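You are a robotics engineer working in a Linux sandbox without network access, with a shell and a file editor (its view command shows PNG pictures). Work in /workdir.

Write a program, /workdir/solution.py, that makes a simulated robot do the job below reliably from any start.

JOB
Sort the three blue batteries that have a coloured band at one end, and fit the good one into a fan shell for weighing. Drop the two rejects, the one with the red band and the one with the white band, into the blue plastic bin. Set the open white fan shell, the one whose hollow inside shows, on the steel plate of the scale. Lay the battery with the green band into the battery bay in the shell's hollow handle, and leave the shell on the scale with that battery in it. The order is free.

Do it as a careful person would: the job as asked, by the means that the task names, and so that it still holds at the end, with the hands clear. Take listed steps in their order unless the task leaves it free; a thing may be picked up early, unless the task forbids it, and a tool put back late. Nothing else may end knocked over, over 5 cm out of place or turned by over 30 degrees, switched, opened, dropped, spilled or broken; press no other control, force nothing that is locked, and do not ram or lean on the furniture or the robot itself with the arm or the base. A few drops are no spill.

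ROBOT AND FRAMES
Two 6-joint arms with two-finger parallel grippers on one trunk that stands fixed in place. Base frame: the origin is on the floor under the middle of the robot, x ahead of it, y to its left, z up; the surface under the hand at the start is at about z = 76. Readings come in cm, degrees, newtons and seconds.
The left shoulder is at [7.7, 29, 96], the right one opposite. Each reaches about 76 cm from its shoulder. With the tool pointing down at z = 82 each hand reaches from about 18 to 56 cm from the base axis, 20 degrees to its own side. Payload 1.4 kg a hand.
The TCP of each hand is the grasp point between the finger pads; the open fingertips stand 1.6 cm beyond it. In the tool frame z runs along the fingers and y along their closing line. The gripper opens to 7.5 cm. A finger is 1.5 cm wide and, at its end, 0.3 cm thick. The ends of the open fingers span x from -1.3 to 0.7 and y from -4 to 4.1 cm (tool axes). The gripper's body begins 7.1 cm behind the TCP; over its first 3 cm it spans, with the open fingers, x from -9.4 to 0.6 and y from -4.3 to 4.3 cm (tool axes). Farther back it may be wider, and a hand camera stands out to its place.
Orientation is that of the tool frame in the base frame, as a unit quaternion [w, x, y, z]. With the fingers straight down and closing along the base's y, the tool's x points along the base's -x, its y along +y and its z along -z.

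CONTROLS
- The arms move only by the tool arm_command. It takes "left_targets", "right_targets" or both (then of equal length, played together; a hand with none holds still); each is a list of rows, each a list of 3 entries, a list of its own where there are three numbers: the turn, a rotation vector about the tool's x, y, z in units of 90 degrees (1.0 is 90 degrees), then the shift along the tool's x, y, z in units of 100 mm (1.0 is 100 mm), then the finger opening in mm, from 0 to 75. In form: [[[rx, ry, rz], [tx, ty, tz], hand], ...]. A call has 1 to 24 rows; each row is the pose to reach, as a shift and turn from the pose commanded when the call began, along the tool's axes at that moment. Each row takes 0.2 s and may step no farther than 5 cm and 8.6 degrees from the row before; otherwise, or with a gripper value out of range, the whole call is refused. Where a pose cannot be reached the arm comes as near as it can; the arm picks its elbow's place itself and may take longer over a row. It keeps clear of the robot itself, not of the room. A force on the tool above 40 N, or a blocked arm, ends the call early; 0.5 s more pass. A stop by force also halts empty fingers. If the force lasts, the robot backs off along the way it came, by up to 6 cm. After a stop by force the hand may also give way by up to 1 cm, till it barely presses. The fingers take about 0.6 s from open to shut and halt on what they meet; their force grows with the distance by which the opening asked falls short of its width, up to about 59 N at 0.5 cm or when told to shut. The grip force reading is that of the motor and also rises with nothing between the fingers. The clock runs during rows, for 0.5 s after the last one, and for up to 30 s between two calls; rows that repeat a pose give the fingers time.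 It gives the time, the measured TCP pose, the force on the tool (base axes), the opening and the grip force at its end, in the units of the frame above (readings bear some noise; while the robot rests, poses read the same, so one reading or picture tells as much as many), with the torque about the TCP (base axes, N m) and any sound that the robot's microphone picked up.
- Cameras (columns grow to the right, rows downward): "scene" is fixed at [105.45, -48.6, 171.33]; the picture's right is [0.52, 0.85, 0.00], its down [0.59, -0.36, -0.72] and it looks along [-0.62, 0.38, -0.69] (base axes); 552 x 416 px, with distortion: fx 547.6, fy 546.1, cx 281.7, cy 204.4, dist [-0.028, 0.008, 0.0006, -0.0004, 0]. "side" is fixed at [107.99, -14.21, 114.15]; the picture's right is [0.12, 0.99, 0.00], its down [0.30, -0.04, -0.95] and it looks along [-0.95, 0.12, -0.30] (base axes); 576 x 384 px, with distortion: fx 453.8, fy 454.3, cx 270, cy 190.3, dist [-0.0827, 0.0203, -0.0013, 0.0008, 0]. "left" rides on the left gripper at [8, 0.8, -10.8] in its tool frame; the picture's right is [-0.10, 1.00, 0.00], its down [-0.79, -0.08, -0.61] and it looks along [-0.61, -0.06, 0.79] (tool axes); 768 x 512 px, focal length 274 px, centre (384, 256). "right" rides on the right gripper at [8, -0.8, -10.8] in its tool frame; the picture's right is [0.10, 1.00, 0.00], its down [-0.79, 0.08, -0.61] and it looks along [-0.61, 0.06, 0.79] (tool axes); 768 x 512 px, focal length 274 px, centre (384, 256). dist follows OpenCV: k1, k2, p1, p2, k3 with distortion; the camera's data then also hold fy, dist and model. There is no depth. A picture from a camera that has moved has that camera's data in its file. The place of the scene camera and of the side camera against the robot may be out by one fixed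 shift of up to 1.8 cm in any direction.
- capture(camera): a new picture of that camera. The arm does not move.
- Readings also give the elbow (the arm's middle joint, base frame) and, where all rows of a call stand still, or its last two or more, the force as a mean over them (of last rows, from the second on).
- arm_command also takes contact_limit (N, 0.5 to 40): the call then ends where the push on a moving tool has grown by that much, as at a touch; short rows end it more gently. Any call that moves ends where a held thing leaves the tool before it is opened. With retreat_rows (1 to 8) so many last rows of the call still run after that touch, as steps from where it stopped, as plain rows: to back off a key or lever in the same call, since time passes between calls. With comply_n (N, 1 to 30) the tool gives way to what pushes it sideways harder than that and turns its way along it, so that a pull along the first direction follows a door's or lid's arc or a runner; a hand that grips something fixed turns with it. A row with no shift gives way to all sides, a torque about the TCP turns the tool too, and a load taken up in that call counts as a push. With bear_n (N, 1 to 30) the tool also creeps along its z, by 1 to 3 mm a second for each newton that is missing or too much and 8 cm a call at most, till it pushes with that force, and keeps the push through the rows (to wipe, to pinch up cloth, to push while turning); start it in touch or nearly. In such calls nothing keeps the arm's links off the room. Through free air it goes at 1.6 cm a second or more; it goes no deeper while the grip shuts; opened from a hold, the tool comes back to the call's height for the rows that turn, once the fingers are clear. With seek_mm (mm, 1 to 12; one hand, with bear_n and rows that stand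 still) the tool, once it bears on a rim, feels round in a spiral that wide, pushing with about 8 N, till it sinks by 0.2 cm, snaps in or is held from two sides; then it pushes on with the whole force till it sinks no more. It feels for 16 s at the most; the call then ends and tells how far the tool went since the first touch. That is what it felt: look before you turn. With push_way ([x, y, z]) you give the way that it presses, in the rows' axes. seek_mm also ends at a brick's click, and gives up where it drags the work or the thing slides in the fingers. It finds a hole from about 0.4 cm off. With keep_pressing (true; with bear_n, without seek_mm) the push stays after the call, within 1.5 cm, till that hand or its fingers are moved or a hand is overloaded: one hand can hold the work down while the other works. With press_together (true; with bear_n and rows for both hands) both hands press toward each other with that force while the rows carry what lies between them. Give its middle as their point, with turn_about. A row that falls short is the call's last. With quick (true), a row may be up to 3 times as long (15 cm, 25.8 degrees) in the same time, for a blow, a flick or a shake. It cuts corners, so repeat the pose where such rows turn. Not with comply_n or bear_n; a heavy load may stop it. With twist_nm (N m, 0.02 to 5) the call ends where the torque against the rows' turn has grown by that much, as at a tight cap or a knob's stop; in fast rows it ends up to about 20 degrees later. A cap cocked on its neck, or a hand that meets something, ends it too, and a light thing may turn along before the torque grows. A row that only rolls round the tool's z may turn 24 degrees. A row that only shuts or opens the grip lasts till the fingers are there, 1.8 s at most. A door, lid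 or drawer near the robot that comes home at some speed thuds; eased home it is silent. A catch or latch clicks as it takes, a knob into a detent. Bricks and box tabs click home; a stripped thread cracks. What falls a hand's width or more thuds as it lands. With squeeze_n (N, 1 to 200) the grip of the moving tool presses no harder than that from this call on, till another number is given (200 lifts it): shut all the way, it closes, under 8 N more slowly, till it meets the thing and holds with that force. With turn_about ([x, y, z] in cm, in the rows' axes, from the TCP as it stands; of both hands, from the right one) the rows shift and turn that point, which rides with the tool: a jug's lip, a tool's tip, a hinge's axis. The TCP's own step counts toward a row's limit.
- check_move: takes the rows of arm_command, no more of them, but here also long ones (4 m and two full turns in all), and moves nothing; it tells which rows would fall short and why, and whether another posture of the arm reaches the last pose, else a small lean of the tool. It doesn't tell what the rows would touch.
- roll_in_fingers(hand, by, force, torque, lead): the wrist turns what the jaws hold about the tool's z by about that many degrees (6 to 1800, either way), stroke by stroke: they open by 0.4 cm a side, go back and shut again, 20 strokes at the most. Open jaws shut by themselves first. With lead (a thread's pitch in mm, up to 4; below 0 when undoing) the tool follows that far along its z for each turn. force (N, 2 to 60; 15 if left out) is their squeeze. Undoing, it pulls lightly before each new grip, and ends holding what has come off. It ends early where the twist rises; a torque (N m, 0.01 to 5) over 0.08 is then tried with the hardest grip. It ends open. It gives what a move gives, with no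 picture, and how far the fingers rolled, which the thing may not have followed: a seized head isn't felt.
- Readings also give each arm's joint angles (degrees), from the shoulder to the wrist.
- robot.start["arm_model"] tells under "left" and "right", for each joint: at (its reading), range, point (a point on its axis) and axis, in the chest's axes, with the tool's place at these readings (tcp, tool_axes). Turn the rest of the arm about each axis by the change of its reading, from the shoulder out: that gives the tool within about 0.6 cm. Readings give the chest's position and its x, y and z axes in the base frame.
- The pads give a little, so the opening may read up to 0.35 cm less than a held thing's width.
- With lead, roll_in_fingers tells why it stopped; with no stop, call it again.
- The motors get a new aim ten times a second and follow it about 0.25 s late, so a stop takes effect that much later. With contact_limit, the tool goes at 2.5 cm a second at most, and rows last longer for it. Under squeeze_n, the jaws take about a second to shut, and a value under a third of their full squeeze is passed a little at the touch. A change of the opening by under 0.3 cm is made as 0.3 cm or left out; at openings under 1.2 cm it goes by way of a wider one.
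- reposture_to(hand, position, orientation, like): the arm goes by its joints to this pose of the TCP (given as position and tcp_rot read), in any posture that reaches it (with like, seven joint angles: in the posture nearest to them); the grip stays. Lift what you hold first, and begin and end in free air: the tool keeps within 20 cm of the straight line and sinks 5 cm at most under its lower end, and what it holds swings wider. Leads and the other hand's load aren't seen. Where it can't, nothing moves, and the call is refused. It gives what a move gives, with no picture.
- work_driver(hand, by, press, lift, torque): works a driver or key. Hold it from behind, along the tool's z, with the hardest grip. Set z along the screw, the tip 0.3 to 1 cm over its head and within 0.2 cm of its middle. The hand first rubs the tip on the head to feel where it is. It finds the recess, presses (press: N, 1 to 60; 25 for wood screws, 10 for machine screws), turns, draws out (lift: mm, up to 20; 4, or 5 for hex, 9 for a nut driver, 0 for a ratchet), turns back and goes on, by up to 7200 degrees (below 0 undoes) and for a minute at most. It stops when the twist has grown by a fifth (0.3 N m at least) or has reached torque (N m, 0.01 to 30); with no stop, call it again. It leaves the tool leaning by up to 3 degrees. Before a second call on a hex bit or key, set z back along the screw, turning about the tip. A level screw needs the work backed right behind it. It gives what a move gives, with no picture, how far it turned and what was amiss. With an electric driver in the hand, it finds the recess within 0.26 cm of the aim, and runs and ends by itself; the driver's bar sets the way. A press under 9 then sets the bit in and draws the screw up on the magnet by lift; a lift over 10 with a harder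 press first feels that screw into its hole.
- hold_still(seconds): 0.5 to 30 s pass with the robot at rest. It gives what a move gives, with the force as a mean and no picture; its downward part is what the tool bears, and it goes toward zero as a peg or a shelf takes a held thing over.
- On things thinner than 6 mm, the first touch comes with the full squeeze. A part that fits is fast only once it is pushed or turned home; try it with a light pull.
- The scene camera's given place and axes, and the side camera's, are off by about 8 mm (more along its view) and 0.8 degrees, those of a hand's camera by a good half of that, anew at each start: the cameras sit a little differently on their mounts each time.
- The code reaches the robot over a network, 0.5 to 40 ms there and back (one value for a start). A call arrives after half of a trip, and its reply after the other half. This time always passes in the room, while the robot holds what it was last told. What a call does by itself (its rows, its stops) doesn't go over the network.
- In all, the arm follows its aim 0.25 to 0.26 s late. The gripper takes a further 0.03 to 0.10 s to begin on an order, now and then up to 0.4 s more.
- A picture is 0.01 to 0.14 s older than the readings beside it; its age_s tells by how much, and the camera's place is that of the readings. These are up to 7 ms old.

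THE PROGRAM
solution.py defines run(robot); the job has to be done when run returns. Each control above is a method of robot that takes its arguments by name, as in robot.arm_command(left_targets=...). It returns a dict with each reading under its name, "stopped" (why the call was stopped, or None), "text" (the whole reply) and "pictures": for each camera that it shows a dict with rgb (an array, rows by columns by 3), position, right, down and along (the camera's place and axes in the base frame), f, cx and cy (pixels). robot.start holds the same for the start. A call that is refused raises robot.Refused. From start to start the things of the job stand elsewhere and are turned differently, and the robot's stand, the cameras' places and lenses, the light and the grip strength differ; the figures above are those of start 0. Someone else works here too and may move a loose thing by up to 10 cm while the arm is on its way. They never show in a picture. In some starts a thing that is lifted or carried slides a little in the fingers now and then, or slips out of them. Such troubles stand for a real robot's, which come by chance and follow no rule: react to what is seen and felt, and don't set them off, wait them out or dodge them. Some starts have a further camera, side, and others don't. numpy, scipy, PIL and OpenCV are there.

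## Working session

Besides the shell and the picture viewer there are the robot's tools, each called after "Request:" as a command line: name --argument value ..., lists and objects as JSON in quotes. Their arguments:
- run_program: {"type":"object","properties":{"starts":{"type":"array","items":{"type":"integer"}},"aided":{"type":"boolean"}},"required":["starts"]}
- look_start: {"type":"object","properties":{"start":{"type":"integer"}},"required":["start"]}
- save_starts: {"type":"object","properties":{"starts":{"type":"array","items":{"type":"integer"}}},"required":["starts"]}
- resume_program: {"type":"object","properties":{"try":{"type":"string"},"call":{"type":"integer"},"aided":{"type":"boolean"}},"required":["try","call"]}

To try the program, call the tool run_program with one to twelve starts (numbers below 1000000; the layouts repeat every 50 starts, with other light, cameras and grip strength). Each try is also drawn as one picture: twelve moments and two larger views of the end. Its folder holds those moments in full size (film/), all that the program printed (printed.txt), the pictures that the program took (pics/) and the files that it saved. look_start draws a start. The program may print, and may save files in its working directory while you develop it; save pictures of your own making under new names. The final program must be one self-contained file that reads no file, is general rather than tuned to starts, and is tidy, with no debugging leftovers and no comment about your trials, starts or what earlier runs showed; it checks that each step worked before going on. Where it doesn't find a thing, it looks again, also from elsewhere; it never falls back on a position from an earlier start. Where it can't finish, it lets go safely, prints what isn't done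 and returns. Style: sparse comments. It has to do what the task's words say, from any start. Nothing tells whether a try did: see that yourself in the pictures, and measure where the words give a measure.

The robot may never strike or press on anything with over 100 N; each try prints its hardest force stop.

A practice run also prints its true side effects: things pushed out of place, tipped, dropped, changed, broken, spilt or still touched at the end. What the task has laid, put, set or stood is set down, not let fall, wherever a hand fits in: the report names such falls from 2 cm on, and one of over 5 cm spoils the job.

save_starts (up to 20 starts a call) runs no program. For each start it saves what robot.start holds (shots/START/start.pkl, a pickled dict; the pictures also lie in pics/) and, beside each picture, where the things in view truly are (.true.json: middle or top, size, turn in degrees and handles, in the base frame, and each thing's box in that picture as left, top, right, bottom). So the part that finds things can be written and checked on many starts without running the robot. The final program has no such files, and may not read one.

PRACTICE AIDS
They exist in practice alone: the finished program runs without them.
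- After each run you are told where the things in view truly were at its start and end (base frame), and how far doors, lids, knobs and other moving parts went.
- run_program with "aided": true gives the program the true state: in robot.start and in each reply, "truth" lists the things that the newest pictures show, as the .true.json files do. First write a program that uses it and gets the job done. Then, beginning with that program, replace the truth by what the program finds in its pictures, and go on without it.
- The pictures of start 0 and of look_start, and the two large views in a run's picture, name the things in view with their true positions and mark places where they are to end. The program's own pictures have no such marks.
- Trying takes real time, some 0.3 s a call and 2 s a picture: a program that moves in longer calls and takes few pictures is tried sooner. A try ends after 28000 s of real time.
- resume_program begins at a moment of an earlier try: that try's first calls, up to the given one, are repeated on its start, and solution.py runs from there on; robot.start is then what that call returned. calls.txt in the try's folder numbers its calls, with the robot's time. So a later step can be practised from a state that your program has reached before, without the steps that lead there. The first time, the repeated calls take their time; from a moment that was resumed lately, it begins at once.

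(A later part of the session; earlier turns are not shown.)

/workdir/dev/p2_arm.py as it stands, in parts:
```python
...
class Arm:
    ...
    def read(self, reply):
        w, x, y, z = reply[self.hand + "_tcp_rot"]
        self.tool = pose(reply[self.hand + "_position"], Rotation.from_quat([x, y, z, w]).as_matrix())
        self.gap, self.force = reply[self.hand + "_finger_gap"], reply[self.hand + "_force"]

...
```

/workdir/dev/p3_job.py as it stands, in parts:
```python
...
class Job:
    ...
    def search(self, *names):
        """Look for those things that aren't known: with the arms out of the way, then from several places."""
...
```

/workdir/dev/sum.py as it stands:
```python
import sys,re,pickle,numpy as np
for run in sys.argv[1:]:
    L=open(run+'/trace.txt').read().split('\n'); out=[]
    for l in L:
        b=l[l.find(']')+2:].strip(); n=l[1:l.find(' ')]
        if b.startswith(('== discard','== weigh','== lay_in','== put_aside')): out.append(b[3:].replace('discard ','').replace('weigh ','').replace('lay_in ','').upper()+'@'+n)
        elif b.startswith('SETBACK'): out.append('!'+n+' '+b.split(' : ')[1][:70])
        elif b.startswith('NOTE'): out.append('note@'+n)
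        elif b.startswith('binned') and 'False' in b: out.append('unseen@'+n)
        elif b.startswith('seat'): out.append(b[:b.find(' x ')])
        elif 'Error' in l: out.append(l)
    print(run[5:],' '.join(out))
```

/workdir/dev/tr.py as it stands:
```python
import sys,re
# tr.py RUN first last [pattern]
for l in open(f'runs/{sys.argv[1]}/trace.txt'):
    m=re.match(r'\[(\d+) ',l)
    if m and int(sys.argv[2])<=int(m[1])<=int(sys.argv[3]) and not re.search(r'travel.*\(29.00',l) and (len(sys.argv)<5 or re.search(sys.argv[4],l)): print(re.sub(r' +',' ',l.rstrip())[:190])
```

Request:
run_program --starts '[101,107,115,117,121,122,123,125]' --aided true

```text
start 101: the program ran to its end; ended at 221 s after 174 calls; force stops 0; side effects: none; picture: runs/026_start101/film.png
truly, at the start (base frame, cm): red-ringed battery middle [47.6, 7.6, 76.9], turned -47.0 degrees; parts bin middle [46.1, 23.0, 79.3], turned 169.0 degrees; white-ringed battery middle [35.1, 9.6, 76.9], turned -168.0 degrees; fan shell middle [58.5, -18.3, 77.3], turned 82.0 degrees; bench scale pan top [42.8, -27.0, 77.8], turned -90.0 degrees; green-ringed battery middle [39.5, -2.5, 76.9], turned -8.0 degrees; battery bay top [57.9, -19.0, 76.2], turned 82.0 degrees; bench scale tare button middle [32.4, -32.5, 77.9], slid to -0.0 (shut 0.0, open 0.2); bench scale middle [41.0, -27.0, 76.9], turned -90.0 degrees; battery lead middle [22.9, 5.8, 75.6]; battery lead middle [50.9, -2.8, 76.2]; fan wheel middle [59.0, -11.4, 77.2], turned to 0.0 degrees (shut 0.0, open 360.0); battery lead middle [56.5, -1.0, 76.3]
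truly, at the end (base frame, cm): red-ringed battery middle [45.4, 24.7, 77.3], turned 36.0 degrees; parts bin middle [46.1, 23.0, 79.3], turned 169.0 degrees; white-ringed battery middle [45.9, 21.7, 78.3], turned 99.0 degrees; fan shell middle [40.8, -27.7, 79.1], turned 88.0 degrees; bench scale pan top [42.8, -27.0, 77.8], turned -90.0 degrees; green-ringed battery middle [40.2, -28.1, 78.9], turned -87.0 degrees; battery bay top [40.2, -28.4, 78.0], turned 88.0 degrees; battery lead middle [41.4, 32.5, 82.7]; bench scale tare button middle [32.4, -32.5, 77.9], slid to -0.0 (shut 0.0, open 0.2); battery lead middle [43.0, -39.3, 78.2]; bench scale middle [41.0, -27.0, 76.9], turned -90.0 degrees; coiled-lead battery middle [41.1, -54.0, 77.3], turned 0.0 degrees; coiled-lead battery middle [39.6, -56.1, 77.3], turned 180.0 degrees; fan wheel middle [40.5, -20.8, 79.0], turned to 1.8 degrees (shut 0.0, open 360.0); coiled-lead battery middle [38.7, -58.1, 77.3], turned 0.0 degrees; small carton middle [38.5, -60.5, 79.8], turned -88.0 degrees
truly, parts that move: bench scale tare button slides from 0 (shut) to 2 (open) mm: -0 at the start, -0 to -0 on the way, -0 at the end; fan wheel turns from 0 (shut) to 360 (open) degrees: 0 at the start, -0.1 to 1.8 on the way, 1.8 at the end
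{'x': 0.7, 'y': 1.2, 'z': 2.6, 'yaw': -7}
setback: the fan shell has moved
setback: test release
setback: the fingers did not get round the green-banded battery
setback: the fingers did not get round the green-banded battery
setback: the green-banded battery is out of reach
setback: the green-banded battery is out of reach
setback: the green-banded battery is out of reach
setback: the green-banded battery is out of reach
not done: the green-banded battery is not in the battery bay

start 107: the program ran to its end; ended at 312 s after 276 calls; force stops 0; side effects: none; picture: runs/026_start107/film.png
truly, at the start (base frame, cm): red-ringed battery middle [31.8, 4.9, 76.9], turned -83.0 degrees; parts bin middle [38.4, 22.7, 79.3], turned -12.0 degrees; white-ringed battery middle [22.2, 3.8, 76.9], turned -140.0 degrees; fan shell middle [50.1, -3.4, 77.3], turned 173.0 degrees; bench scale pan top [37.8, -27.0, 77.8], turned -90.0 degrees; green-ringed battery middle [45.4, -13.1, 76.9], turned -175.0 degrees; battery bay top [50.7, -4.0, 76.2], turned 173.0 degrees; battery lead middle [34.2, -15.4, 76.2]; bench scale middle [36.0, -27.0, 76.9], turned -90.0 degrees; bench scale tare button middle [27.4, -32.5, 77.9], slid to -0.0 (shut 0.0, open 0.2); battery lead middle [34.0, -7.3, 76.2]; fan wheel middle [43.2, -3.1, 77.2], turned to 0.0 degrees (shut 0.0, open 360.0); battery lead middle [14.0, -4.3, 71.5]; white-ringed battery plug middle [17.5, -5.7, 70.2], turned 42.0 degrees; coiled-lead battery middle [36.1, -54.0, 77.3], turned 0.0 degrees
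truly, at the end (base frame, cm): red-ringed battery middle [37.6, 22.7, 77.3], turned 48.0 degrees; parts bin middle [38.4, 22.7, 79.3], turned -12.0 degrees; white-ringed battery middle [40.3, 19.7, 77.3], turned -123.0 degrees; fan shell middle [38.4, -26.9, 79.1], turned -60.0 degrees; bench scale pan top [37.8, -27.0, 77.8], turned -90.0 degrees; green-ringed battery middle [38.3, -25.4, 78.9], turned 123.0 degrees; battery bay top [38.5, -26.0, 78.0], turned -60.0 degrees; bench scale tare button middle [27.4, -32.6, 77.9], slid to -0.0 (shut 0.0, open 0.2); fan wheel middle [42.4, -32.6, 79.0], turned to -3.0 degrees (shut 0.0, open 360.0); battery lead middle [44.5, 29.6, 81.8]; bench scale middle [36.0, -27.0, 76.9], turned -90.0 degrees; coiled-lead battery middle [36.2, -54.0, 77.3], turned 0.0 degrees; coiled-lead battery middle [34.7, -56.0, 77.3], turned 180.0 degrees; coiled-lead battery middle [33.8, -58.1, 77.3], turned 0.0 degrees; battery lead middle [30.5, -19.2, 77.9]; small carton middle [33.5, -60.5, 79.8], turned -88.0 degrees
truly, parts that move: bench scale tare button slides from 0 (shut) to 2 (open) mm: -0 at the start, -0 to -0 on the way, -0 at the end; fan wheel turns from 0 (shut) to 360 (open) degrees: 0 at the start, -3.1 to 0.3 on the way, -3 at the end
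{'x': -0.7, 'y': -0.8, 'z': 2.6, 'yaw': -6}
setback: test release
setback: the fingers did not get round the green-banded battery
setback: the fingers did not get round the green-banded battery
setback: the green-banded battery is not properly between the fingers
setback: the fingers did not get round the green-banded battery
setback: the fingers did not get round the green-banded battery
setback: a lead lies across the green-banded battery
setback: the right arm fell short
setback: the right arm fell short
not done: the green-banded battery is not in the battery bay

start 115: the program ran to its end; ended at 298 s after 234 calls; force stops 1, the hardest at 40 N; side effects: none; picture: runs/026_start115/film.png
truly, at the start (base frame, cm): red-ringed battery middle [39.7, 15.3, 76.9], turned 45.0 degrees; parts bin middle [44.6, 32.0, 79.3], turned -158.0 degrees; white-ringed battery middle [22.2, 15.7, 76.9], turned 132.0 degrees; fan shell middle [53.5, -2.4, 77.3], turned 80.0 degrees; bench scale pan top [37.8, -22.0, 77.8], turned -90.0 degrees; green-ringed battery middle [39.7, 4.8, 76.9], turned -150.0 degrees; battery bay top [52.8, -2.9, 76.2], turned 80.0 degrees; battery lead middle [30.5, -2.0, 76.2]; battery lead middle [45.9, 21.6, 80.2]; bench scale middle [36.0, -22.0, 76.9], turned -90.0 degrees; bench scale tare button middle [27.4, -27.5, 77.9], slid to -0.0 (shut 0.0, open 0.2); battery lead middle [13.8, 23.7, 71.7]; fan wheel middle [54.2, 4.6, 77.2], turned to 0.0 degrees (shut 0.0, open 360.0)
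truly, at the end (base frame, cm): red-ringed battery middle [46.7, 33.4, 77.3], turned -78.0 degrees; parts bin middle [44.5, 31.9, 79.3], turned -158.0 degrees; white-ringed battery middle [43.6, 33.8, 77.3], turned 110.0 degrees; fan shell middle [34.6, -21.7, 79.1], turned 86.0 degrees; bench scale pan top [37.8, -22.0, 77.8], turned -90.0 degrees; green-ringed battery middle [34.0, -22.1, 78.9], turned -89.0 degrees; battery bay top [34.0, -22.4, 78.0], turned 86.0 degrees; battery lead middle [35.6, 36.3, 82.4]; battery lead middle [29.0, -28.8, 79.7]; bench scale tare button middle [27.4, -27.5, 77.9], slid to -0.0 (shut 0.0, open 0.2); coiled-lead battery middle [36.1, -49.0, 77.3], turned 0.0 degrees; coiled-lead battery middle [34.6, -51.1, 77.3], turned 180.0 degrees; coiled-lead battery middle [33.7, -53.1, 77.3], turned 0.0 degrees; small carton middle [33.5, -55.5, 79.8], turned -88.0 degrees; coiled-lead battery middle [35.8, -55.2, 77.3], turned 180.0 degrees; coiled-lead battery middle [34.9, -57.2, 77.3], turned 0.0 degrees
truly, parts that move: bench scale tare button slides from 0 (shut) to 2 (open) mm: -0 at the start, -0 to -0 on the way, -0 at the end; fan wheel turns from 0 (shut) to 360 (open) degrees: 0 at the start, -1.4 to 1.6 on the way, -0.7 at the end
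{'x': -0.8, 'y': -1.2, 'z': 2.6, 'yaw': -7}
setback: test release
setback: the fingers did not get round the green-banded battery
setback: the fingers did not get round the green-banded battery
setback: the right arm stopped: stopped in row 2 (right hand): the force on the tool passed its limit at 40 N (the readings are from after the stop); the commanded pose is now the measured one
setback: the green-banded battery is not properly between the fingers
setback: the fingers did not get round the green-banded battery
setback: the green-banded battery is out of reach
not done: the green-banded battery is not in the battery bay

start 117: the program ran to its end; ended at 288 s after 253 calls; force stops 0; side effects: none; picture: runs/026_start117/film.png
truly, at the start (base frame, cm): red-ringed battery middle [54.6, 7.8, 76.9], turned 62.0 degrees; parts bin middle [44.4, 25.4, 79.3], turned 88.0 degrees; white-ringed battery middle [31.7, 7.2, 76.9], turned -45.0 degrees; fan shell middle [63.6, 1.0, 77.3], turned -100.0 degrees; bench scale pan top [47.8, -22.0, 77.8], turned -90.0 degrees; green-ringed battery middle [43.0, -0.3, 76.9], turned -44.0 degrees; battery bay top [64.3, 1.6, 76.2], turned -100.0 degrees; battery lead middle [29.4, -1.9, 73.2]; bench scale tare button middle [37.4, -27.5, 77.9], slid to -0.0 (shut 0.0, open 0.2); bench scale middle [46.0, -22.0, 76.9], turned -90.0 degrees; battery lead middle [52.1, -7.3, 76.2]; fan wheel middle [62.9, -5.9, 77.2], turned to -0.0 degrees (shut 0.0, open 360.0)
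truly, at the end (base frame, cm): red-ringed battery middle [45.8, 27.2, 77.3], turned -43.0 degrees; parts bin middle [44.4, 25.4, 79.3], turned 88.0 degrees; white-ringed battery middle [44.7, 23.7, 77.3], turned -30.0 degrees; fan shell middle [44.4, -24.1, 79.1], turned -87.0 degrees; bench scale pan top [47.8, -22.0, 77.8], turned -90.0 degrees; green-ringed battery middle [44.6, -21.4, 79.0], turned 100.0 degrees; battery bay top [44.9, -23.3, 78.0], turned -87.0 degrees; bench scale tare button middle [37.4, -27.5, 77.9], slid to -0.0 (shut 0.0, open 0.2); fan wheel middle [45.3, -31.0, 79.0], turned to -0.3 degrees (shut 0.0, open 360.0); coiled-lead battery middle [44.6, -51.1, 77.3], turned 180.0 degrees; coiled-lead battery middle [46.1, -49.0, 77.3], turned 0.0 degrees; coiled-lead battery middle [43.7, -53.1, 77.3], turned 0.0 degrees; small carton middle [43.5, -55.5, 79.8], turned -88.0 degrees; coiled-lead battery middle [45.8, -55.2, 77.3], turned 180.0 degrees; battery lead middle [43.8, 17.7, 81.0]; coiled-lead battery middle [44.9, -57.2, 77.3], turned 0.0 degrees
truly, parts that move: bench scale tare button slides from 0 (shut) to 2 (open) mm: -0 at the start, -0 to -0 on the way, -0 at the end; fan wheel turns from 0 (shut) to 360 (open) degrees: -0 at the start, -0.3 to 0.1 on the way, -0.3 at the end
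{'x': -1.9, 'y': 0.7, 'z': 2.6, 'yaw': -9}
setback: test release
setback: the fingers did not get round the green-banded battery
setback: the right arm fell short
setback: the right arm fell short
setback: the fingers did not get round the green-banded battery
setback: the fingers did not get round the green-banded battery
setback: the fingers did not get round the green-banded battery
setback: the green-banded battery is out of reach
not done: the green-banded battery is not in the battery bay

start 121: the program ran to its end; ended at 252 s after 191 calls; force stops 0; side effects: none; picture: runs/026_start121/film.png
truly, at the start (base frame, cm): red-ringed battery middle [39.5, 24.9, 76.9], turned 59.0 degrees; parts bin middle [55.3, 28.4, 79.3], turned -85.0 degrees; white-ringed battery middle [33.8, 13.8, 76.9], turned 58.0 degrees; fan shell middle [54.5, 12.0, 77.3], turned 26.0 degrees; bench scale pan top [42.8, -17.0, 77.8], turned -90.0 degrees; green-ringed battery middle [40.5, 4.9, 76.9], turned 79.0 degrees; battery bay top [53.6, 12.2, 76.2], turned 26.0 degrees; battery lead middle [37.5, 25.6, 77.5]; battery lead middle [41.4, 16.3, 76.2]; bench scale tare button middle [32.4, -22.5, 77.9], slid to -0.0 (shut 0.0, open 0.2); bench scale middle [41.0, -17.0, 76.9], turned -90.0 degrees; battery lead middle [45.3, 35.8, 76.2]; fan wheel middle [60.5, 15.5, 77.2], turned to 0.0 degrees (shut 0.0, open 360.0)
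truly, at the end (base frame, cm): red-ringed battery middle [55.1, 27.4, 77.3], turned -12.0 degrees; parts bin middle [55.3, 28.4, 79.3], turned -85.0 degrees; white-ringed battery middle [55.6, 29.6, 77.3], turned -19.0 degrees; fan shell middle [39.0, -18.6, 79.1], turned -75.0 degrees; bench scale pan top [42.8, -17.0, 77.8], turned -90.0 degrees; green-ringed battery middle [39.5, -18.2, 78.9], turned 109.0 degrees; battery bay top [39.3, -17.8, 78.0], turned -75.0 degrees; coiled-lead battery middle [39.6, -46.1, 77.3], turned 180.0 degrees; coiled-lead battery middle [41.1, -44.0, 77.3], turned 0.0 degrees; coiled-lead battery middle [38.7, -48.1, 77.3], turned 0.0 degrees; small carton middle [38.5, -50.5, 79.8], turned -88.0 degrees; coiled-lead battery middle [40.8, -50.2, 77.3], turned 180.0 degrees; bench scale tare button middle [32.4, -22.5, 77.9], slid to -0.0 (shut 0.0, open 0.2); fan wheel middle [41.3, -25.2, 79.0], turned to -0.9 degrees (shut 0.0, open 360.0); coiled-lead battery middle [39.9, -52.2, 77.3], turned 0.0 degrees; coiled-lead battery middle [38.4, -54.3, 77.3], turned 180.0 degrees
truly, parts that move: bench scale tare button slides from 0 (shut) to 2 (open) mm: -0 at the start, -0 to -0 on the way, -0 at the end; fan wheel turns from 0 (shut) to 360 (open) degrees: 0 at the start, -0.9 to 0.1 on the way, -0.9 at the end
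{'x': 0.9, 'y': 0.5, 'z': 2.6, 'yaw': 8}
setback: test release
setback: the fingers did not get round the green-banded battery
setback: the fingers did not get round the green-banded battery
setback: the fingers did not get round the green-banded battery
setback: the green-banded battery is out of reach
setback: the green-banded battery is out of reach
setback: the green-banded battery is out of reach
not done: the green-banded battery is not in the battery bay

start 122: the program ran to its end; ended at 227 s after 167 calls; force stops 0; side effects: none; picture: runs/026_start122/film.png
truly, at the start (base frame, cm): red-ringed battery middle [51.2, 10.4, 76.9], turned -152.0 degrees; parts bin middle [52.2, 24.8, 79.4], turned -137.0 degrees; white-ringed battery middle [31.0, 4.8, 76.9], turned -50.0 degrees; fan shell middle [54.1, -6.1, 77.3], turned -123.0 degrees; bench scale pan top [42.8, -27.0, 77.8], turned -90.0 degrees; green-ringed battery middle [40.2, -9.3, 76.9], turned 114.0 degrees; battery bay top [54.9, -5.8, 76.2], turned -123.0 degrees; battery lead middle [36.4, 0.8, 76.6]; battery lead middle [40.6, 4.0, 76.2]; battery lead middle [40.2, -4.2, 76.2]; bench scale tare button middle [32.4, -32.5, 77.9], slid to -0.0 (shut 0.0, open 0.2); bench scale middle [41.0, -27.0, 76.9], turned -90.0 degrees; fan wheel middle [50.7, -12.2, 77.2], turned to 0.0 degrees (shut 0.0, open 360.0)
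truly, at the end (base frame, cm): red-ringed battery middle [43.6, 34.2, 78.7], turned 87.0 degrees; parts bin middle [45.4, 31.2, 79.3], turned -135.0 degrees; white-ringed battery middle [46.9, 31.9, 77.3], turned -88.0 degrees; fan shell middle [41.4, -28.0, 79.1], turned 88.0 degrees; bench scale pan top [42.8, -27.0, 77.8], turned -90.0 degrees; green-ringed battery middle [40.9, -30.6, 79.0], turned -85.0 degrees; battery bay top [40.8, -28.7, 78.0], turned 88.0 degrees; battery lead middle [43.0, 44.3, 85.1]; bench scale tare button middle [32.4, -32.5, 77.9], slid to -0.0 (shut 0.0, open 0.2); battery lead middle [41.5, -41.8, 79.0]; coiled-lead battery middle [41.1, -54.0, 77.3], turned 0.0 degrees; bench scale middle [41.0, -27.0, 76.9], turned -90.0 degrees; coiled-lead battery middle [39.7, -56.0, 77.3], turned 180.0 degrees; battery lead middle [46.3, 22.8, 82.8]; coiled-lead battery middle [38.8, -58.1, 77.3], turned 0.0 degrees; small carton middle [38.5, -60.5, 79.8], turned -88.0 degrees
truly, parts that move: bench scale tare button slides from 0 (shut) to 2 (open) mm: -0 at the start, -0 to -0 on the way, -0 at the end; fan wheel turns from 0 (shut) to 360 (open) degrees: 0 at the start, -1.8 to 0.2 on the way, -1.8 at the end
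{'x': -1.8, 'y': -0.1, 'z': 2.6, 'yaw': 0}
setback: test release
setback: the fingers did not get round the green-banded battery
setback: the fingers did not get round the green-banded battery
setback: the green-banded battery is out of reach
setback: the green-banded battery is out of reach
setback: the green-banded battery is out of reach
setback: the green-banded battery is out of reach
not done: the green-banded battery is not in the battery bay

start 123: the program ran to its end; ended at 275 s after 230 calls; force stops 1, the hardest at 40 N; side effects: none; picture: runs/026_start123/film.png
truly, at the start (base frame, cm): red-ringed battery middle [45.0, -0.2, 76.9], turned -158.0 degrees; parts bin middle [45.6, 28.2, 79.3], turned 2.0 degrees; white-ringed battery middle [35.6, -13.0, 76.9], turned -51.0 degrees; fan shell middle [55.4, -4.9, 77.3], turned 79.0 degrees; bench scale pan top [42.8, -27.0, 77.8], turned -90.0 degrees; green-ringed battery middle [30.1, -4.2, 76.9], turned -115.0 degrees; battery bay top [54.7, -5.4, 76.2], turned 79.0 degrees; battery lead middle [26.5, -15.1, 76.2]; battery lead middle [33.8, -5.3, 77.1]; bench scale tare button middle [32.4, -32.5, 77.9], slid to -0.0 (shut 0.0, open 0.2); bench scale middle [41.0, -27.0, 76.9], turned -90.0 degrees; battery lead middle [46.7, -18.0, 76.4]; fan wheel middle [56.2, 2.1, 77.2], turned to -0.0 degrees (shut 0.0, open 360.0)
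truly, at the end (base frame, cm): red-ringed battery middle [47.1, 28.0, 77.3], turned -80.0 degrees; parts bin middle [45.6, 28.2, 79.3], turned 2.0 degrees; white-ringed battery middle [44.2, 26.1, 77.3], turned -87.0 degrees; fan shell middle [38.8, -22.9, 79.1], turned 76.0 degrees; bench scale pan top [42.8, -27.0, 77.8], turned -90.0 degrees; green-ringed battery middle [38.1, -24.2, 78.9], turned -101.0 degrees; battery bay top [38.1, -23.5, 78.0], turned 76.0 degrees; bench scale tare button middle [32.4, -32.5, 77.9], slid to -0.0 (shut 0.0, open 0.2); battery lead middle [30.9, -24.8, 78.5]; bench scale middle [41.0, -27.0, 76.9], turned -90.0 degrees; coiled-lead battery middle [41.1, -54.0, 77.3], turned 0.0 degrees; coiled-lead battery middle [39.6, -56.1, 77.3], turned 180.0 degrees; coiled-lead battery middle [38.7, -58.1, 77.3], turned 0.0 degrees; small carton middle [38.5, -60.5, 79.8], turned -88.0 degrees; coiled-lead battery middle [40.8, -60.2, 77.3], turned 180.0 degrees; fan wheel middle [39.9, -16.1, 79.0], turned to -1.0 degrees (shut 0.0, open 360.0)
truly, parts that move: bench scale tare button slides from 0 (shut) to 2 (open) mm: -0 at the start, -0 to -0 on the way, -0 at the end; fan wheel turns from 0 (shut) to 360 (open) degrees: -0 at the start, -1.2 to 1.3 on the way, -1 at the end
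{'x': -1.3, 'y': 0.4, 'z': 2.6, 'yaw': 1}
setback: test release
setback: the fingers did not get round the green-banded battery
setback: the green-banded battery is not properly between the fingers
setback: the fingers did not get round the green-banded battery
setback: the fingers did not get round the green-banded battery
setback: the right arm stopped: stopped in row 2 (right hand): the force on the tool passed its limit at 40 N (the readings are from after the stop); the commanded pose is now the measured one
setback: the fingers did not get round the green-banded battery
not done: the green-banded battery is not in the battery bay

start 125: the program ran to its end; ended at 200 s after 171 calls; force stops 0; side effects: none; picture: runs/026_start125/film.png
truly, at the start (base frame, cm): red-ringed battery middle [32.2, 5.0, 76.9], turned -61.0 degrees; parts bin middle [45.7, 29.4, 79.3], turned -78.0 degrees; white-ringed battery middle [23.3, 8.8, 76.9], turned 169.0 degrees; fan shell middle [51.3, 6.3, 77.3], turned -104.0 degrees; bench scale pan top [37.8, -17.0, 77.8], turned -90.0 degrees; green-ringed battery middle [33.4, -2.8, 76.9], turned -28.0 degrees; battery bay top [52.0, 6.8, 76.2], turned -104.0 degrees; battery lead middle [38.9, -5.4, 76.2]; bench scale middle [36.0, -17.0, 76.9], turned -90.0 degrees; bench scale tare button middle [27.4, -22.5, 77.9], slid to -0.0 (shut 0.0, open 0.2); battery lead middle [44.0, -7.1, 76.2]; fan wheel middle [50.1, -0.6, 77.2], turned to 0.0 degrees (shut 0.0, open 360.0); battery lead middle [11.8, 10.2, 71.7]
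truly, at the end (base frame, cm): red-ringed battery middle [46.0, 29.3, 77.3], turned -20.0 degrees; parts bin middle [45.7, 29.4, 79.3], turned -78.0 degrees; white-ringed battery middle [46.7, 31.4, 77.3], turned 165.0 degrees; fan shell middle [37.1, -16.4, 79.1], turned -97.0 degrees; bench scale pan top [37.8, -17.0, 77.8], turned -90.0 degrees; green-ringed battery middle [37.5, -15.4, 78.9], turned 83.0 degrees; battery bay top [37.7, -15.8, 78.0], turned -97.0 degrees; battery lead middle [36.8, 32.8, 82.4]; coiled-lead battery middle [36.1, -44.0, 77.3], turned 0.0 degrees; coiled-lead battery middle [34.6, -46.1, 77.3], turned 180.0 degrees; coiled-lead battery middle [33.7, -48.1, 77.3], turned 0.0 degrees; small carton middle [33.5, -50.5, 79.8], turned -88.0 degrees; coiled-lead battery middle [35.8, -50.2, 77.3], turned 180.0 degrees; coiled-lead battery middle [34.9, -52.2, 77.3], turned 0.0 degrees; coiled-lead battery middle [33.4, -54.3, 77.3], turned 180.0 degrees; fan wheel middle [36.8, -23.4, 79.0], turned to 10.8 degrees (shut 0.0, open 360.0)
truly, parts that move: bench scale tare button slides from 0 (shut) to 2 (open) mm: -0 at the start, -0 to -0 on the way, -0 at the end; fan wheel turns from 0 (shut) to 360 (open) degrees: 0 at the start, -0.1 to 10.8 on the way, 10.8 at the end
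{'x': 1.7, 'y': 1.1, 'z': 2.6, 'yaw': -6}
setback: test release
```

```bash
cd /workdir; python3 dev/sum.py runs/026_start122 runs/026_start101; n=$(grep -m1 SLIP runs/026_start122/trace.txt | sed 's/^\[\([0-9]*\).*/\1/'); python3 dev/tr.py 026_start122 $n $((n+32)) | cut -c1-175
```

```text
026_start122 RED@0 WHITE@30 SHELL@60 GREEN@84 !107 test release GREEN@111 !132 the fingers did not get round the green-banded battery GREEN@136 !152 the fingers did not get round the green-banded battery GREEN@156 !158 the green-banded battery is out of reach !158 the green-banded battery is out of reach GREEN@159 !159 the green-banded battery is out of reach !159 the green-banded battery is out of reach GREEN@160 !160 the green-banded battery is out of reach !160 the green-banded battery is out of reach GREEN@161 !161 the green-banded battery is out of reach !161 the green-banded battery is out of reach
026_start101 RED@0 WHITE@33 SHELL@62 !67 the fan shell has moved SHELL@69 GREEN@94 !115 test release GREEN@118 !139 the fingers did not get round the green-banded battery GREEN@143 !159 the fingers did not get round the green-banded battery GREEN@163 !165 the green-banded battery is out of reach !165 the green-banded battery is out of reach GREEN@166 !166 the green-banded battery is out of reach !166 the green-banded battery is out of reach GREEN@167 !167 the green-banded battery is out of reach !167 the green-banded battery is out of reach GREEN@168 !168 the green-banded battery is out of reach !168 the green-banded battery is out of reach
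[104 156s] move (43.11 -30.23 82.21 y97.9) err [-0.18, -0.03, -0.22] trail [0.31, 0.13, 0.09] F [-3.0, -0.2, -0.6]
[104 156s] SLIP {'x': -1.8, 'y': -0.1, 'z': 2.6, 'yaw': 0, 'done': 1}
[105 157s] grip 2.76 gap 2.75
[106 158s] move (43.02 -30.24 85.00 y97.9) err [-0.01, 0.04, -0.51] trail [0.31, 0.09, 0.59] F [-1.4, -0.2, -1.5]
[107 160s] grip 0 gap 0.0
[107 160s] SETBACK in lay_in : test release
[107 160s] == recover
[109 163s] grip 1.0 gap 0.99
[110 164s] move (43.14 -30.20 87.00 y97.8) err [-0.04, -0.04, -0.2] trail [0.3, 0.15, 0.55] F [1.8, -1.1, -1.7]
[111 166s] grip 7.5 gap 7.49
[111 166s] == lay_in green
[111 166s] == overview
[116 169s] survey [('green', '(43.15 -28.57 78.70 y-73.6)')] missing []
[116 169s] grasp green right 3.5 (0.50 0.00 0.90 y-0.0) lean -0 side 0 at (43.15 -28.57 78.70 y-73.6)
[117 175s] travel right (43.29 -29.05 88.60 y-73.6) lean -0 side 0 off [-0.1, -0.1, 0.1]
[118 175s] sight green (42.70 -29.40 78.55 y-73.4) sh 1.00 su 0.93 tilt [-0.9, -0.2] tool-in [-0.09, 0.5, 10.11] TRUE [43.3, -29.6, 79.0] y-73.0 t55
[118 175s] grasp green right 3.5 (0.50 0.00 0.90 y-0.0) lean -0 side 0 at (42.70 -29.40 78.55 y-73.4)
[119 177s] move (42.83 -29.83 82.45 y-73.4) err [0.27, 0.22, 0.43] trail [-0.14, -0.1, -0.49] F [-0.9, -0.5, 0.4]
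[120 177s] sight green (42.82 -28.90 78.10 y-73.6) sh 1.00 su 0.91 tilt [-4.8, -1.5] tool-in [0.76, 0.07, 4.78] TRUE [43.3, -29.6, 79.0] y-73.0 t55
[122 179s] move (42.95 -29.37 79.20 y-73.6) err [0.11, -0.29, 1.85] trail [-0.36, 0.49, -3.05] F [-3.6, 1.1, 16.7]
[123 179s] sight green (43.00 -29.31 77.91 y-73.1) sh 1.00 su 1.00 tilt [-2.6, -0.8] tool-in [0.36, -0.04, 3.14] TRUE [43.3, -29.7, 79.0] y-73.0 t52
[125 181s] move (43.14 -29.79 78.81 y-73.1) err [1.08, -0.02, 1.94] trail [-2.08, 0.54, -3.14] F [-5.1, 0.0, 14.3]
[126 181s] sight green (44.00 -29.31 77.91 y-73.3) sh 1.00 su 0.93 tilt [-3.7, -1.2] tool-in [0.54, 0.06, 2.84] TRUE [44.4, -29.8, 79.0] y-73.0 t56
[128 183s] move (44.15 -29.79 78.81 y-73.3) err [0.32, 0.03, 2.08] trail [-1.32, 0.51, -3.28] F [-2.8, 0.9, 15.3]
[129 183s] sight green (44.12 -29.29 78.02 y-72.9) sh 1.00 su 0.96 tilt [-3.0, -0.9] tool-in [0.55, 0.19, 2.87] TRUE [44.5, -29.8, 79.1] y-73.0 t59
[131 185s] move (44.27 -29.77 78.92 y-72.9) err [0.29, -0.05, 1.94] trail [-1.29, 0.61, -3.14] F [-2.7, 1.6, 14.1]
[132 185s] sight green (44.24 -29.38 78.04 y-72.8) sh 1.00 su 0.96 tilt [-3.4, -1.1] tool-in [0.52, 0.18, 2.82] TRUE [44.6, -29.8, 79.1] y-73.0 t58
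[132 185s] SETBACK in lay_in : the fingers did not get round the green-banded battery
[132 185s] == recover
[134 188s] grip 4.46 gap 4.45
[135 189s] move (44.71 -29.11 86.99 y-72.4) err [-1.36, -0.06, -1.84] trail [0.36, 0.24, 0.64] F [0.0, -0.4, -1.7]
[136 191s] grip 7.5 gap 7.46
[136 191s] == lay_in green
[136 191s] grasp green right 3.5 (0.00 0.00 0.90 y-0.0) lean -0 side 0 at (44.24 -29.38 78.04 y-72.8)
```

```bash
cd /workdir; cat > dev/t_seat.py <<'EOF'
import sys,pickle,re,numpy as np
def rel(T):
    g,s=T['green-ringed battery'],T['fan shell']; a=np.radians(s['yaw']); d=np.subtract(g['centre'],s['centre'])
    return 'x %.1f y %.1f z %.1f yaw %.0f'%(d[0]*np.cos(a)+d[1]*np.sin(a)+.69,-d[0]*np.sin(a)+d[1]*np.cos(a)-.55,g['centre'][2],(g['yaw']-s['yaw'])%360-180)
for run in sys.argv[1:]:
    log,_=pickle.load(open(run+'/log.pkl','rb')); tr=open(run+'/trace.txt').read()
    m=re.search(r'\[(\d+) \d+s\] SLIP',tr); T={}; out=[]
    for i,(n,kw,q) in enumerate(log):
        for t in q.get('truth',[]): T[t['name']]=t
        if m and i==int(m[1])+13: out.append('after slip: '+rel(T))
    seats=re.findall(r'seat (\[.*?\])',tr)
    print(run[5:],*out,'| end:',rel(T),seats[-1:] )
EOF
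python3 dev/t_seat.py runs/026_start*; python3 dev/t_seat.py runs/02[0245]_start* | cut -c1-120 | sed 's/after slip.*|//' | awk '{$1=$1};1' | head -50
```

```text
026_start101 after slip: x 0.1 y -0.3 z 78.9 yaw 0 | end: x 0.3 y 0.0 z 78.9 yaw 5 []
026_start107 after slip: x -0.7 y -0.3 z 79.0 yaw 1 | end: x -0.7 y 0.1 z 78.9 yaw 3 []
026_start115 after slip: x -0.7 y -0.3 z 79.0 yaw 0 | end: x 0.2 y 0.0 z 78.9 yaw 5 []
026_start117 after slip: x -1.9 y -0.2 z 79.1 yaw 4 | end: x -2.0 y -0.2 z 79.0 yaw 7 []
026_start121 after slip: x 0.5 y -0.3 z 78.9 yaw 0 | end: x 0.4 y 0.0 z 78.9 yaw 4 []
026_start122 after slip: x -1.9 y -0.2 z 79.0 yaw 7 | end: x -1.9 y -0.1 z 79.0 yaw 7 []
026_start123 after slip: x -1.1 y 0.3 z 79.3 yaw -4 | end: x -0.7 y -0.2 z 78.9 yaw 3 []
026_start125 after slip: x 1.0 y 0.7 z 80.7 yaw -9 | end: x -0.4 y -0.3 z 78.9 yaw 0 ['[0.31, 0.26, 0.1]']
020_start50 | end: x -0.1 y -0.2 z 78.9 yaw -1 ['[-0.07, 0.25, -0.08]']
020_start51 | end: x -0.2 y 0.0 z 78.9 yaw 5 ['[0.17, 0.0, 0.15]']
020_start52 | end: x -0.3 y -0.1 z 78.9 yaw 2 ['[0.19, 0.13, 0.12]']
020_start53 | end: x 0.4 y -0.1 z 78.9 yaw 4 ['[-0.25, 0.03, 0.29]']
020_start66 | end: x -0.3 y -0.1 z 78.9 yaw 4 ['[0.2, 0.01, 0.34]']
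020_start67 | end: x -0.4 y -0.0 z 78.9 yaw 3 ['[0.39, 0.05, 0.2]']
020_start68 | end: x 0.0 y -0.2 z 78.9 yaw 0 ['[-0.1, 0.23, 0.11]']
020_start69 | end: x 0.0 y 0.0 z 78.9 yaw 2 ['[-0.06, -0.04, 0.17]']
020_start71 | end: x -0.3 y -0.2 z 79.1 yaw -1 ['[0.33, 0.22, 0.19]']
020_start72 | end: x -0.3 y -0.3 z 78.9 yaw 0 ['[0.1, 0.26, 0.21]']
020_start74 | end: x -0.3 y -0.2 z 79.1 yaw -1 ['[0.19, 0.2, 0.33]']
020_start76 | end: x -0.5 y -0.1 z 78.9 yaw 2 ['[0.21, 0.17, -0.04]']
022_start109 | end: x 0.5 y -0.0 z 78.9 yaw 3 ['[-0.56, 0.05, 0.12]']
022_start112 | end: x -0.2 y -0.2 z 78.9 yaw 2 ['[0.07, 0.22, 0.05]']
022_start139 | end: x -0.1 y -0.1 z 78.9 yaw 3 ['[-0.08, 0.12, -0.02]']
022_start77 | end: x -0.1 y -0.2 z 78.9 yaw 0 ['[-0.15, 0.22, 0.05]']
022_start78 | end: x -0.6 y -0.1 z 78.9 yaw 3 ['[0.5, 0.09, 0.26]']
022_start79 | end: x -0.4 y -0.0 z 78.9 yaw 5 ['[0.28, 0.03, 0.15]']
022_start81 | end: x -0.5 y 0.0 z 78.9 yaw 3 ['[0.43, 0.06, 0.17]']
022_start82 | end: x -0.2 y -0.1 z 78.9 yaw 3 ['[0.17, 0.1, 0.02]']
022_start83 | end: x 17.3 y -22.5 z 76.9 yaw -51 []
022_start84 | end: x -0.5 y -0.3 z 79.1 yaw 0 ['[0.39, 0.28, 0.46]']
022_start85 | end: x -0.8 y -0.2 z 78.9 yaw 2 ['[0.61, 0.24, -0.05]']
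022_start88 | end: x -0.6 y 0.2 z 78.9 yaw 0 ['[0.47, -0.17, -0.0]']
024_start103 end: x -0.2 y -0.2 z 78.9 yaw 0 ['[-0.04, 0.23, -0.0]']
024_start110 end: x -0.4 y 0.1 z 78.9 yaw 1 ['[0.22, -0.17, 0.33]']
024_start118 end: x 0.2 y -0.1 z 78.9 yaw 3 ['[-0.35, 0.15, 0.15]']
024_start135 end: x -0.2 y 0.1 z 78.9 yaw 1 ['[0.11, -0.13, 0.25]']
024_start138 end: x -0.1 y -0.2 z 78.9 yaw 0 ['[-0.08, 0.29, -0.08]']
024_start83 end: x -0.4 y -0.1 z 79.0 yaw 2 ['[0.19, 0.2, 0.38]']
025_start102 end: x -0.5 y -0.2 z 78.9 yaw 4 ['[0.46, 0.06, 0.26]']
025_start104 end: x -0.4 y -0.2 z 79.1 yaw 0 ['[0.22, 0.12, 0.38]']
025_start106 end: x -0.3 y 0.2 z 78.9 yaw 2 ['[0.26, -0.14, 0.12]']
025_start108 end: x -0.4 y -0.2 z 79.1 yaw -1 ['[0.21, 0.25, 0.44]']
025_start111 end: x -0.2 y 0.3 z 78.9 yaw 0 ['[0.19, -0.28, 0.12]']
025_start113 end: x -0.3 y -0.1 z 79.0 yaw -3 ['[0.11, 0.16, 0.29]']
025_start114 end: x -0.1 y -0.2 z 78.9 yaw 1 ['[0.02, 0.21, 0.07]']
025_start120 end: x -0.2 y -0.3 z 79.0 yaw 1 ['[0.14, 0.2, 0.21]']
```

```bash
cd /workdir; python3 dev/tr.py 026_start122 100 103 'sight'| cut -c1-175;  python3 dev/tr.py 026_start122 150 160 | cut -c1-175 | head -14; python3 dev/tr.py 026_start101 157 165 | cut -c1-175 | head -14;python3 dev/tr.py 026_start101 108 112 'sight'| cut -c1-175
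```

```text
[102 153s] sight shell (43.08 -27.02 77.57 y98.7) sh 0.62 su 0.73 tilt [-0.4, 1.4] tool-in [-1.53, 0.81, 5.86] TRUE [43.1, -27.1, 79.1] y100.0 t0
[151 203s] move (42.73 -29.71 79.47 y-78.4) err [0.75, -0.01, 1.43] trail [-1.75, 0.18, -2.63] F [-1.0, 0.1, 12.0]
[152 203s] sight green (42.72 -29.74 78.55 y-78.4) sh 1.00 su 0.96 tilt [-3.3, -0.7] tool-in [0.13, 0.74, 2.35] TRUE [43.0, -30.1, 79.5] y-78.0 t71
[152 203s] SETBACK in lay_in : the fingers did not get round the green-banded battery
[152 203s] == recover
[154 206s] grip 4.46 gap 4.45
[155 207s] move (42.69 -29.32 86.99 y-78.4) err [-0.92, -0.14, -1.72] trail [0.11, 0.32, 0.52] F [0.2, -0.5, -2.5]
[156 208s] grip 7.5 gap 7.46
[156 208s] == lay_in green
[156 208s] grasp green right 3.5 (-0.58 0.00 0.93 y-0.0) lean -5 side 0 at (42.72 -29.74 78.55 y-78.4)
[157 211s] travel right (42.45 -28.40 88.45 y-78.4) lean -5 side 0 off [-0.1, -0.1, -0.5]
[158 211s] sight green (40.25 -30.86 78.49 y-86.2) sh 1.00 su 1.00 tilt [1.9, -0.3] tool-in [-2.17, 2.23, 9.43] TRUE [40.9, -30.6, 79.0] y-85.0 t53
[158 211s] SETBACK in choose_grasp : the green-banded battery is out of reach
[158 211s] SETBACK in choose_grasp : the green-banded battery is out of reach
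[158 211s] == recover
[158 196s] move (41.67 -28.53 79.44 y-88.5) err [0.44, -0.04, 1.88] trail [-1.44, 0.64, -3.08] F [-1.8, -0.3, 14.2]
[159 196s] sight green (41.65 -27.30 78.57 y-88.4) sh 1.00 su 0.87 tilt [-4.1, -0.1] tool-in [1.28, 0.42, 2.75] TRUE [41.9, -28.2, 79.5] y-86.0 t108
[159 196s] SETBACK in lay_in : the fingers did not get round the green-banded battery
[159 196s] == recover
[161 199s] grip 4.43 gap 4.41
[162 201s] move (42.25 -27.83 86.99 y-88.9) err [-1.14, 0.05, -1.59] trail [0.14, 0.23, 0.39] F [-0.1, 0.0, -1.4]
[163 202s] grip 7.5 gap 7.49
[163 202s] == lay_in green
[163 202s] grasp green right 3.5 (0.50 0.00 0.90 y-0.0) lean -0 side 0 at (41.65 -27.30 78.57 y-88.4)
[164 204s] travel right (41.67 -27.80 88.47 y-88.4) lean -0 side 0 off [-0.1, 0.1, -0.5]
[165 204s] sight green (39.76 -27.98 78.30 y-89.9) sh 1.00 su 0.89 tilt [-0.8, -0.7] tool-in [-0.23, 1.77, 9.7] TRUE [40.2, -28.1, 78.9] y-87.0 t78
[165 204s] SETBACK in choose_grasp : the green-banded battery is out of reach
[165 204s] SETBACK in choose_grasp : the green-banded battery is out of reach
[165 204s] == recover
[110 147s] sight shell (43.34 -27.27 77.51 y96.6) sh 0.63 su 0.77 tilt [-0.1, -1.3] tool-in [-1.13, 1.03, 5.68] TRUE [43.0, -26.9, 79.1] y100.0 t0
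```

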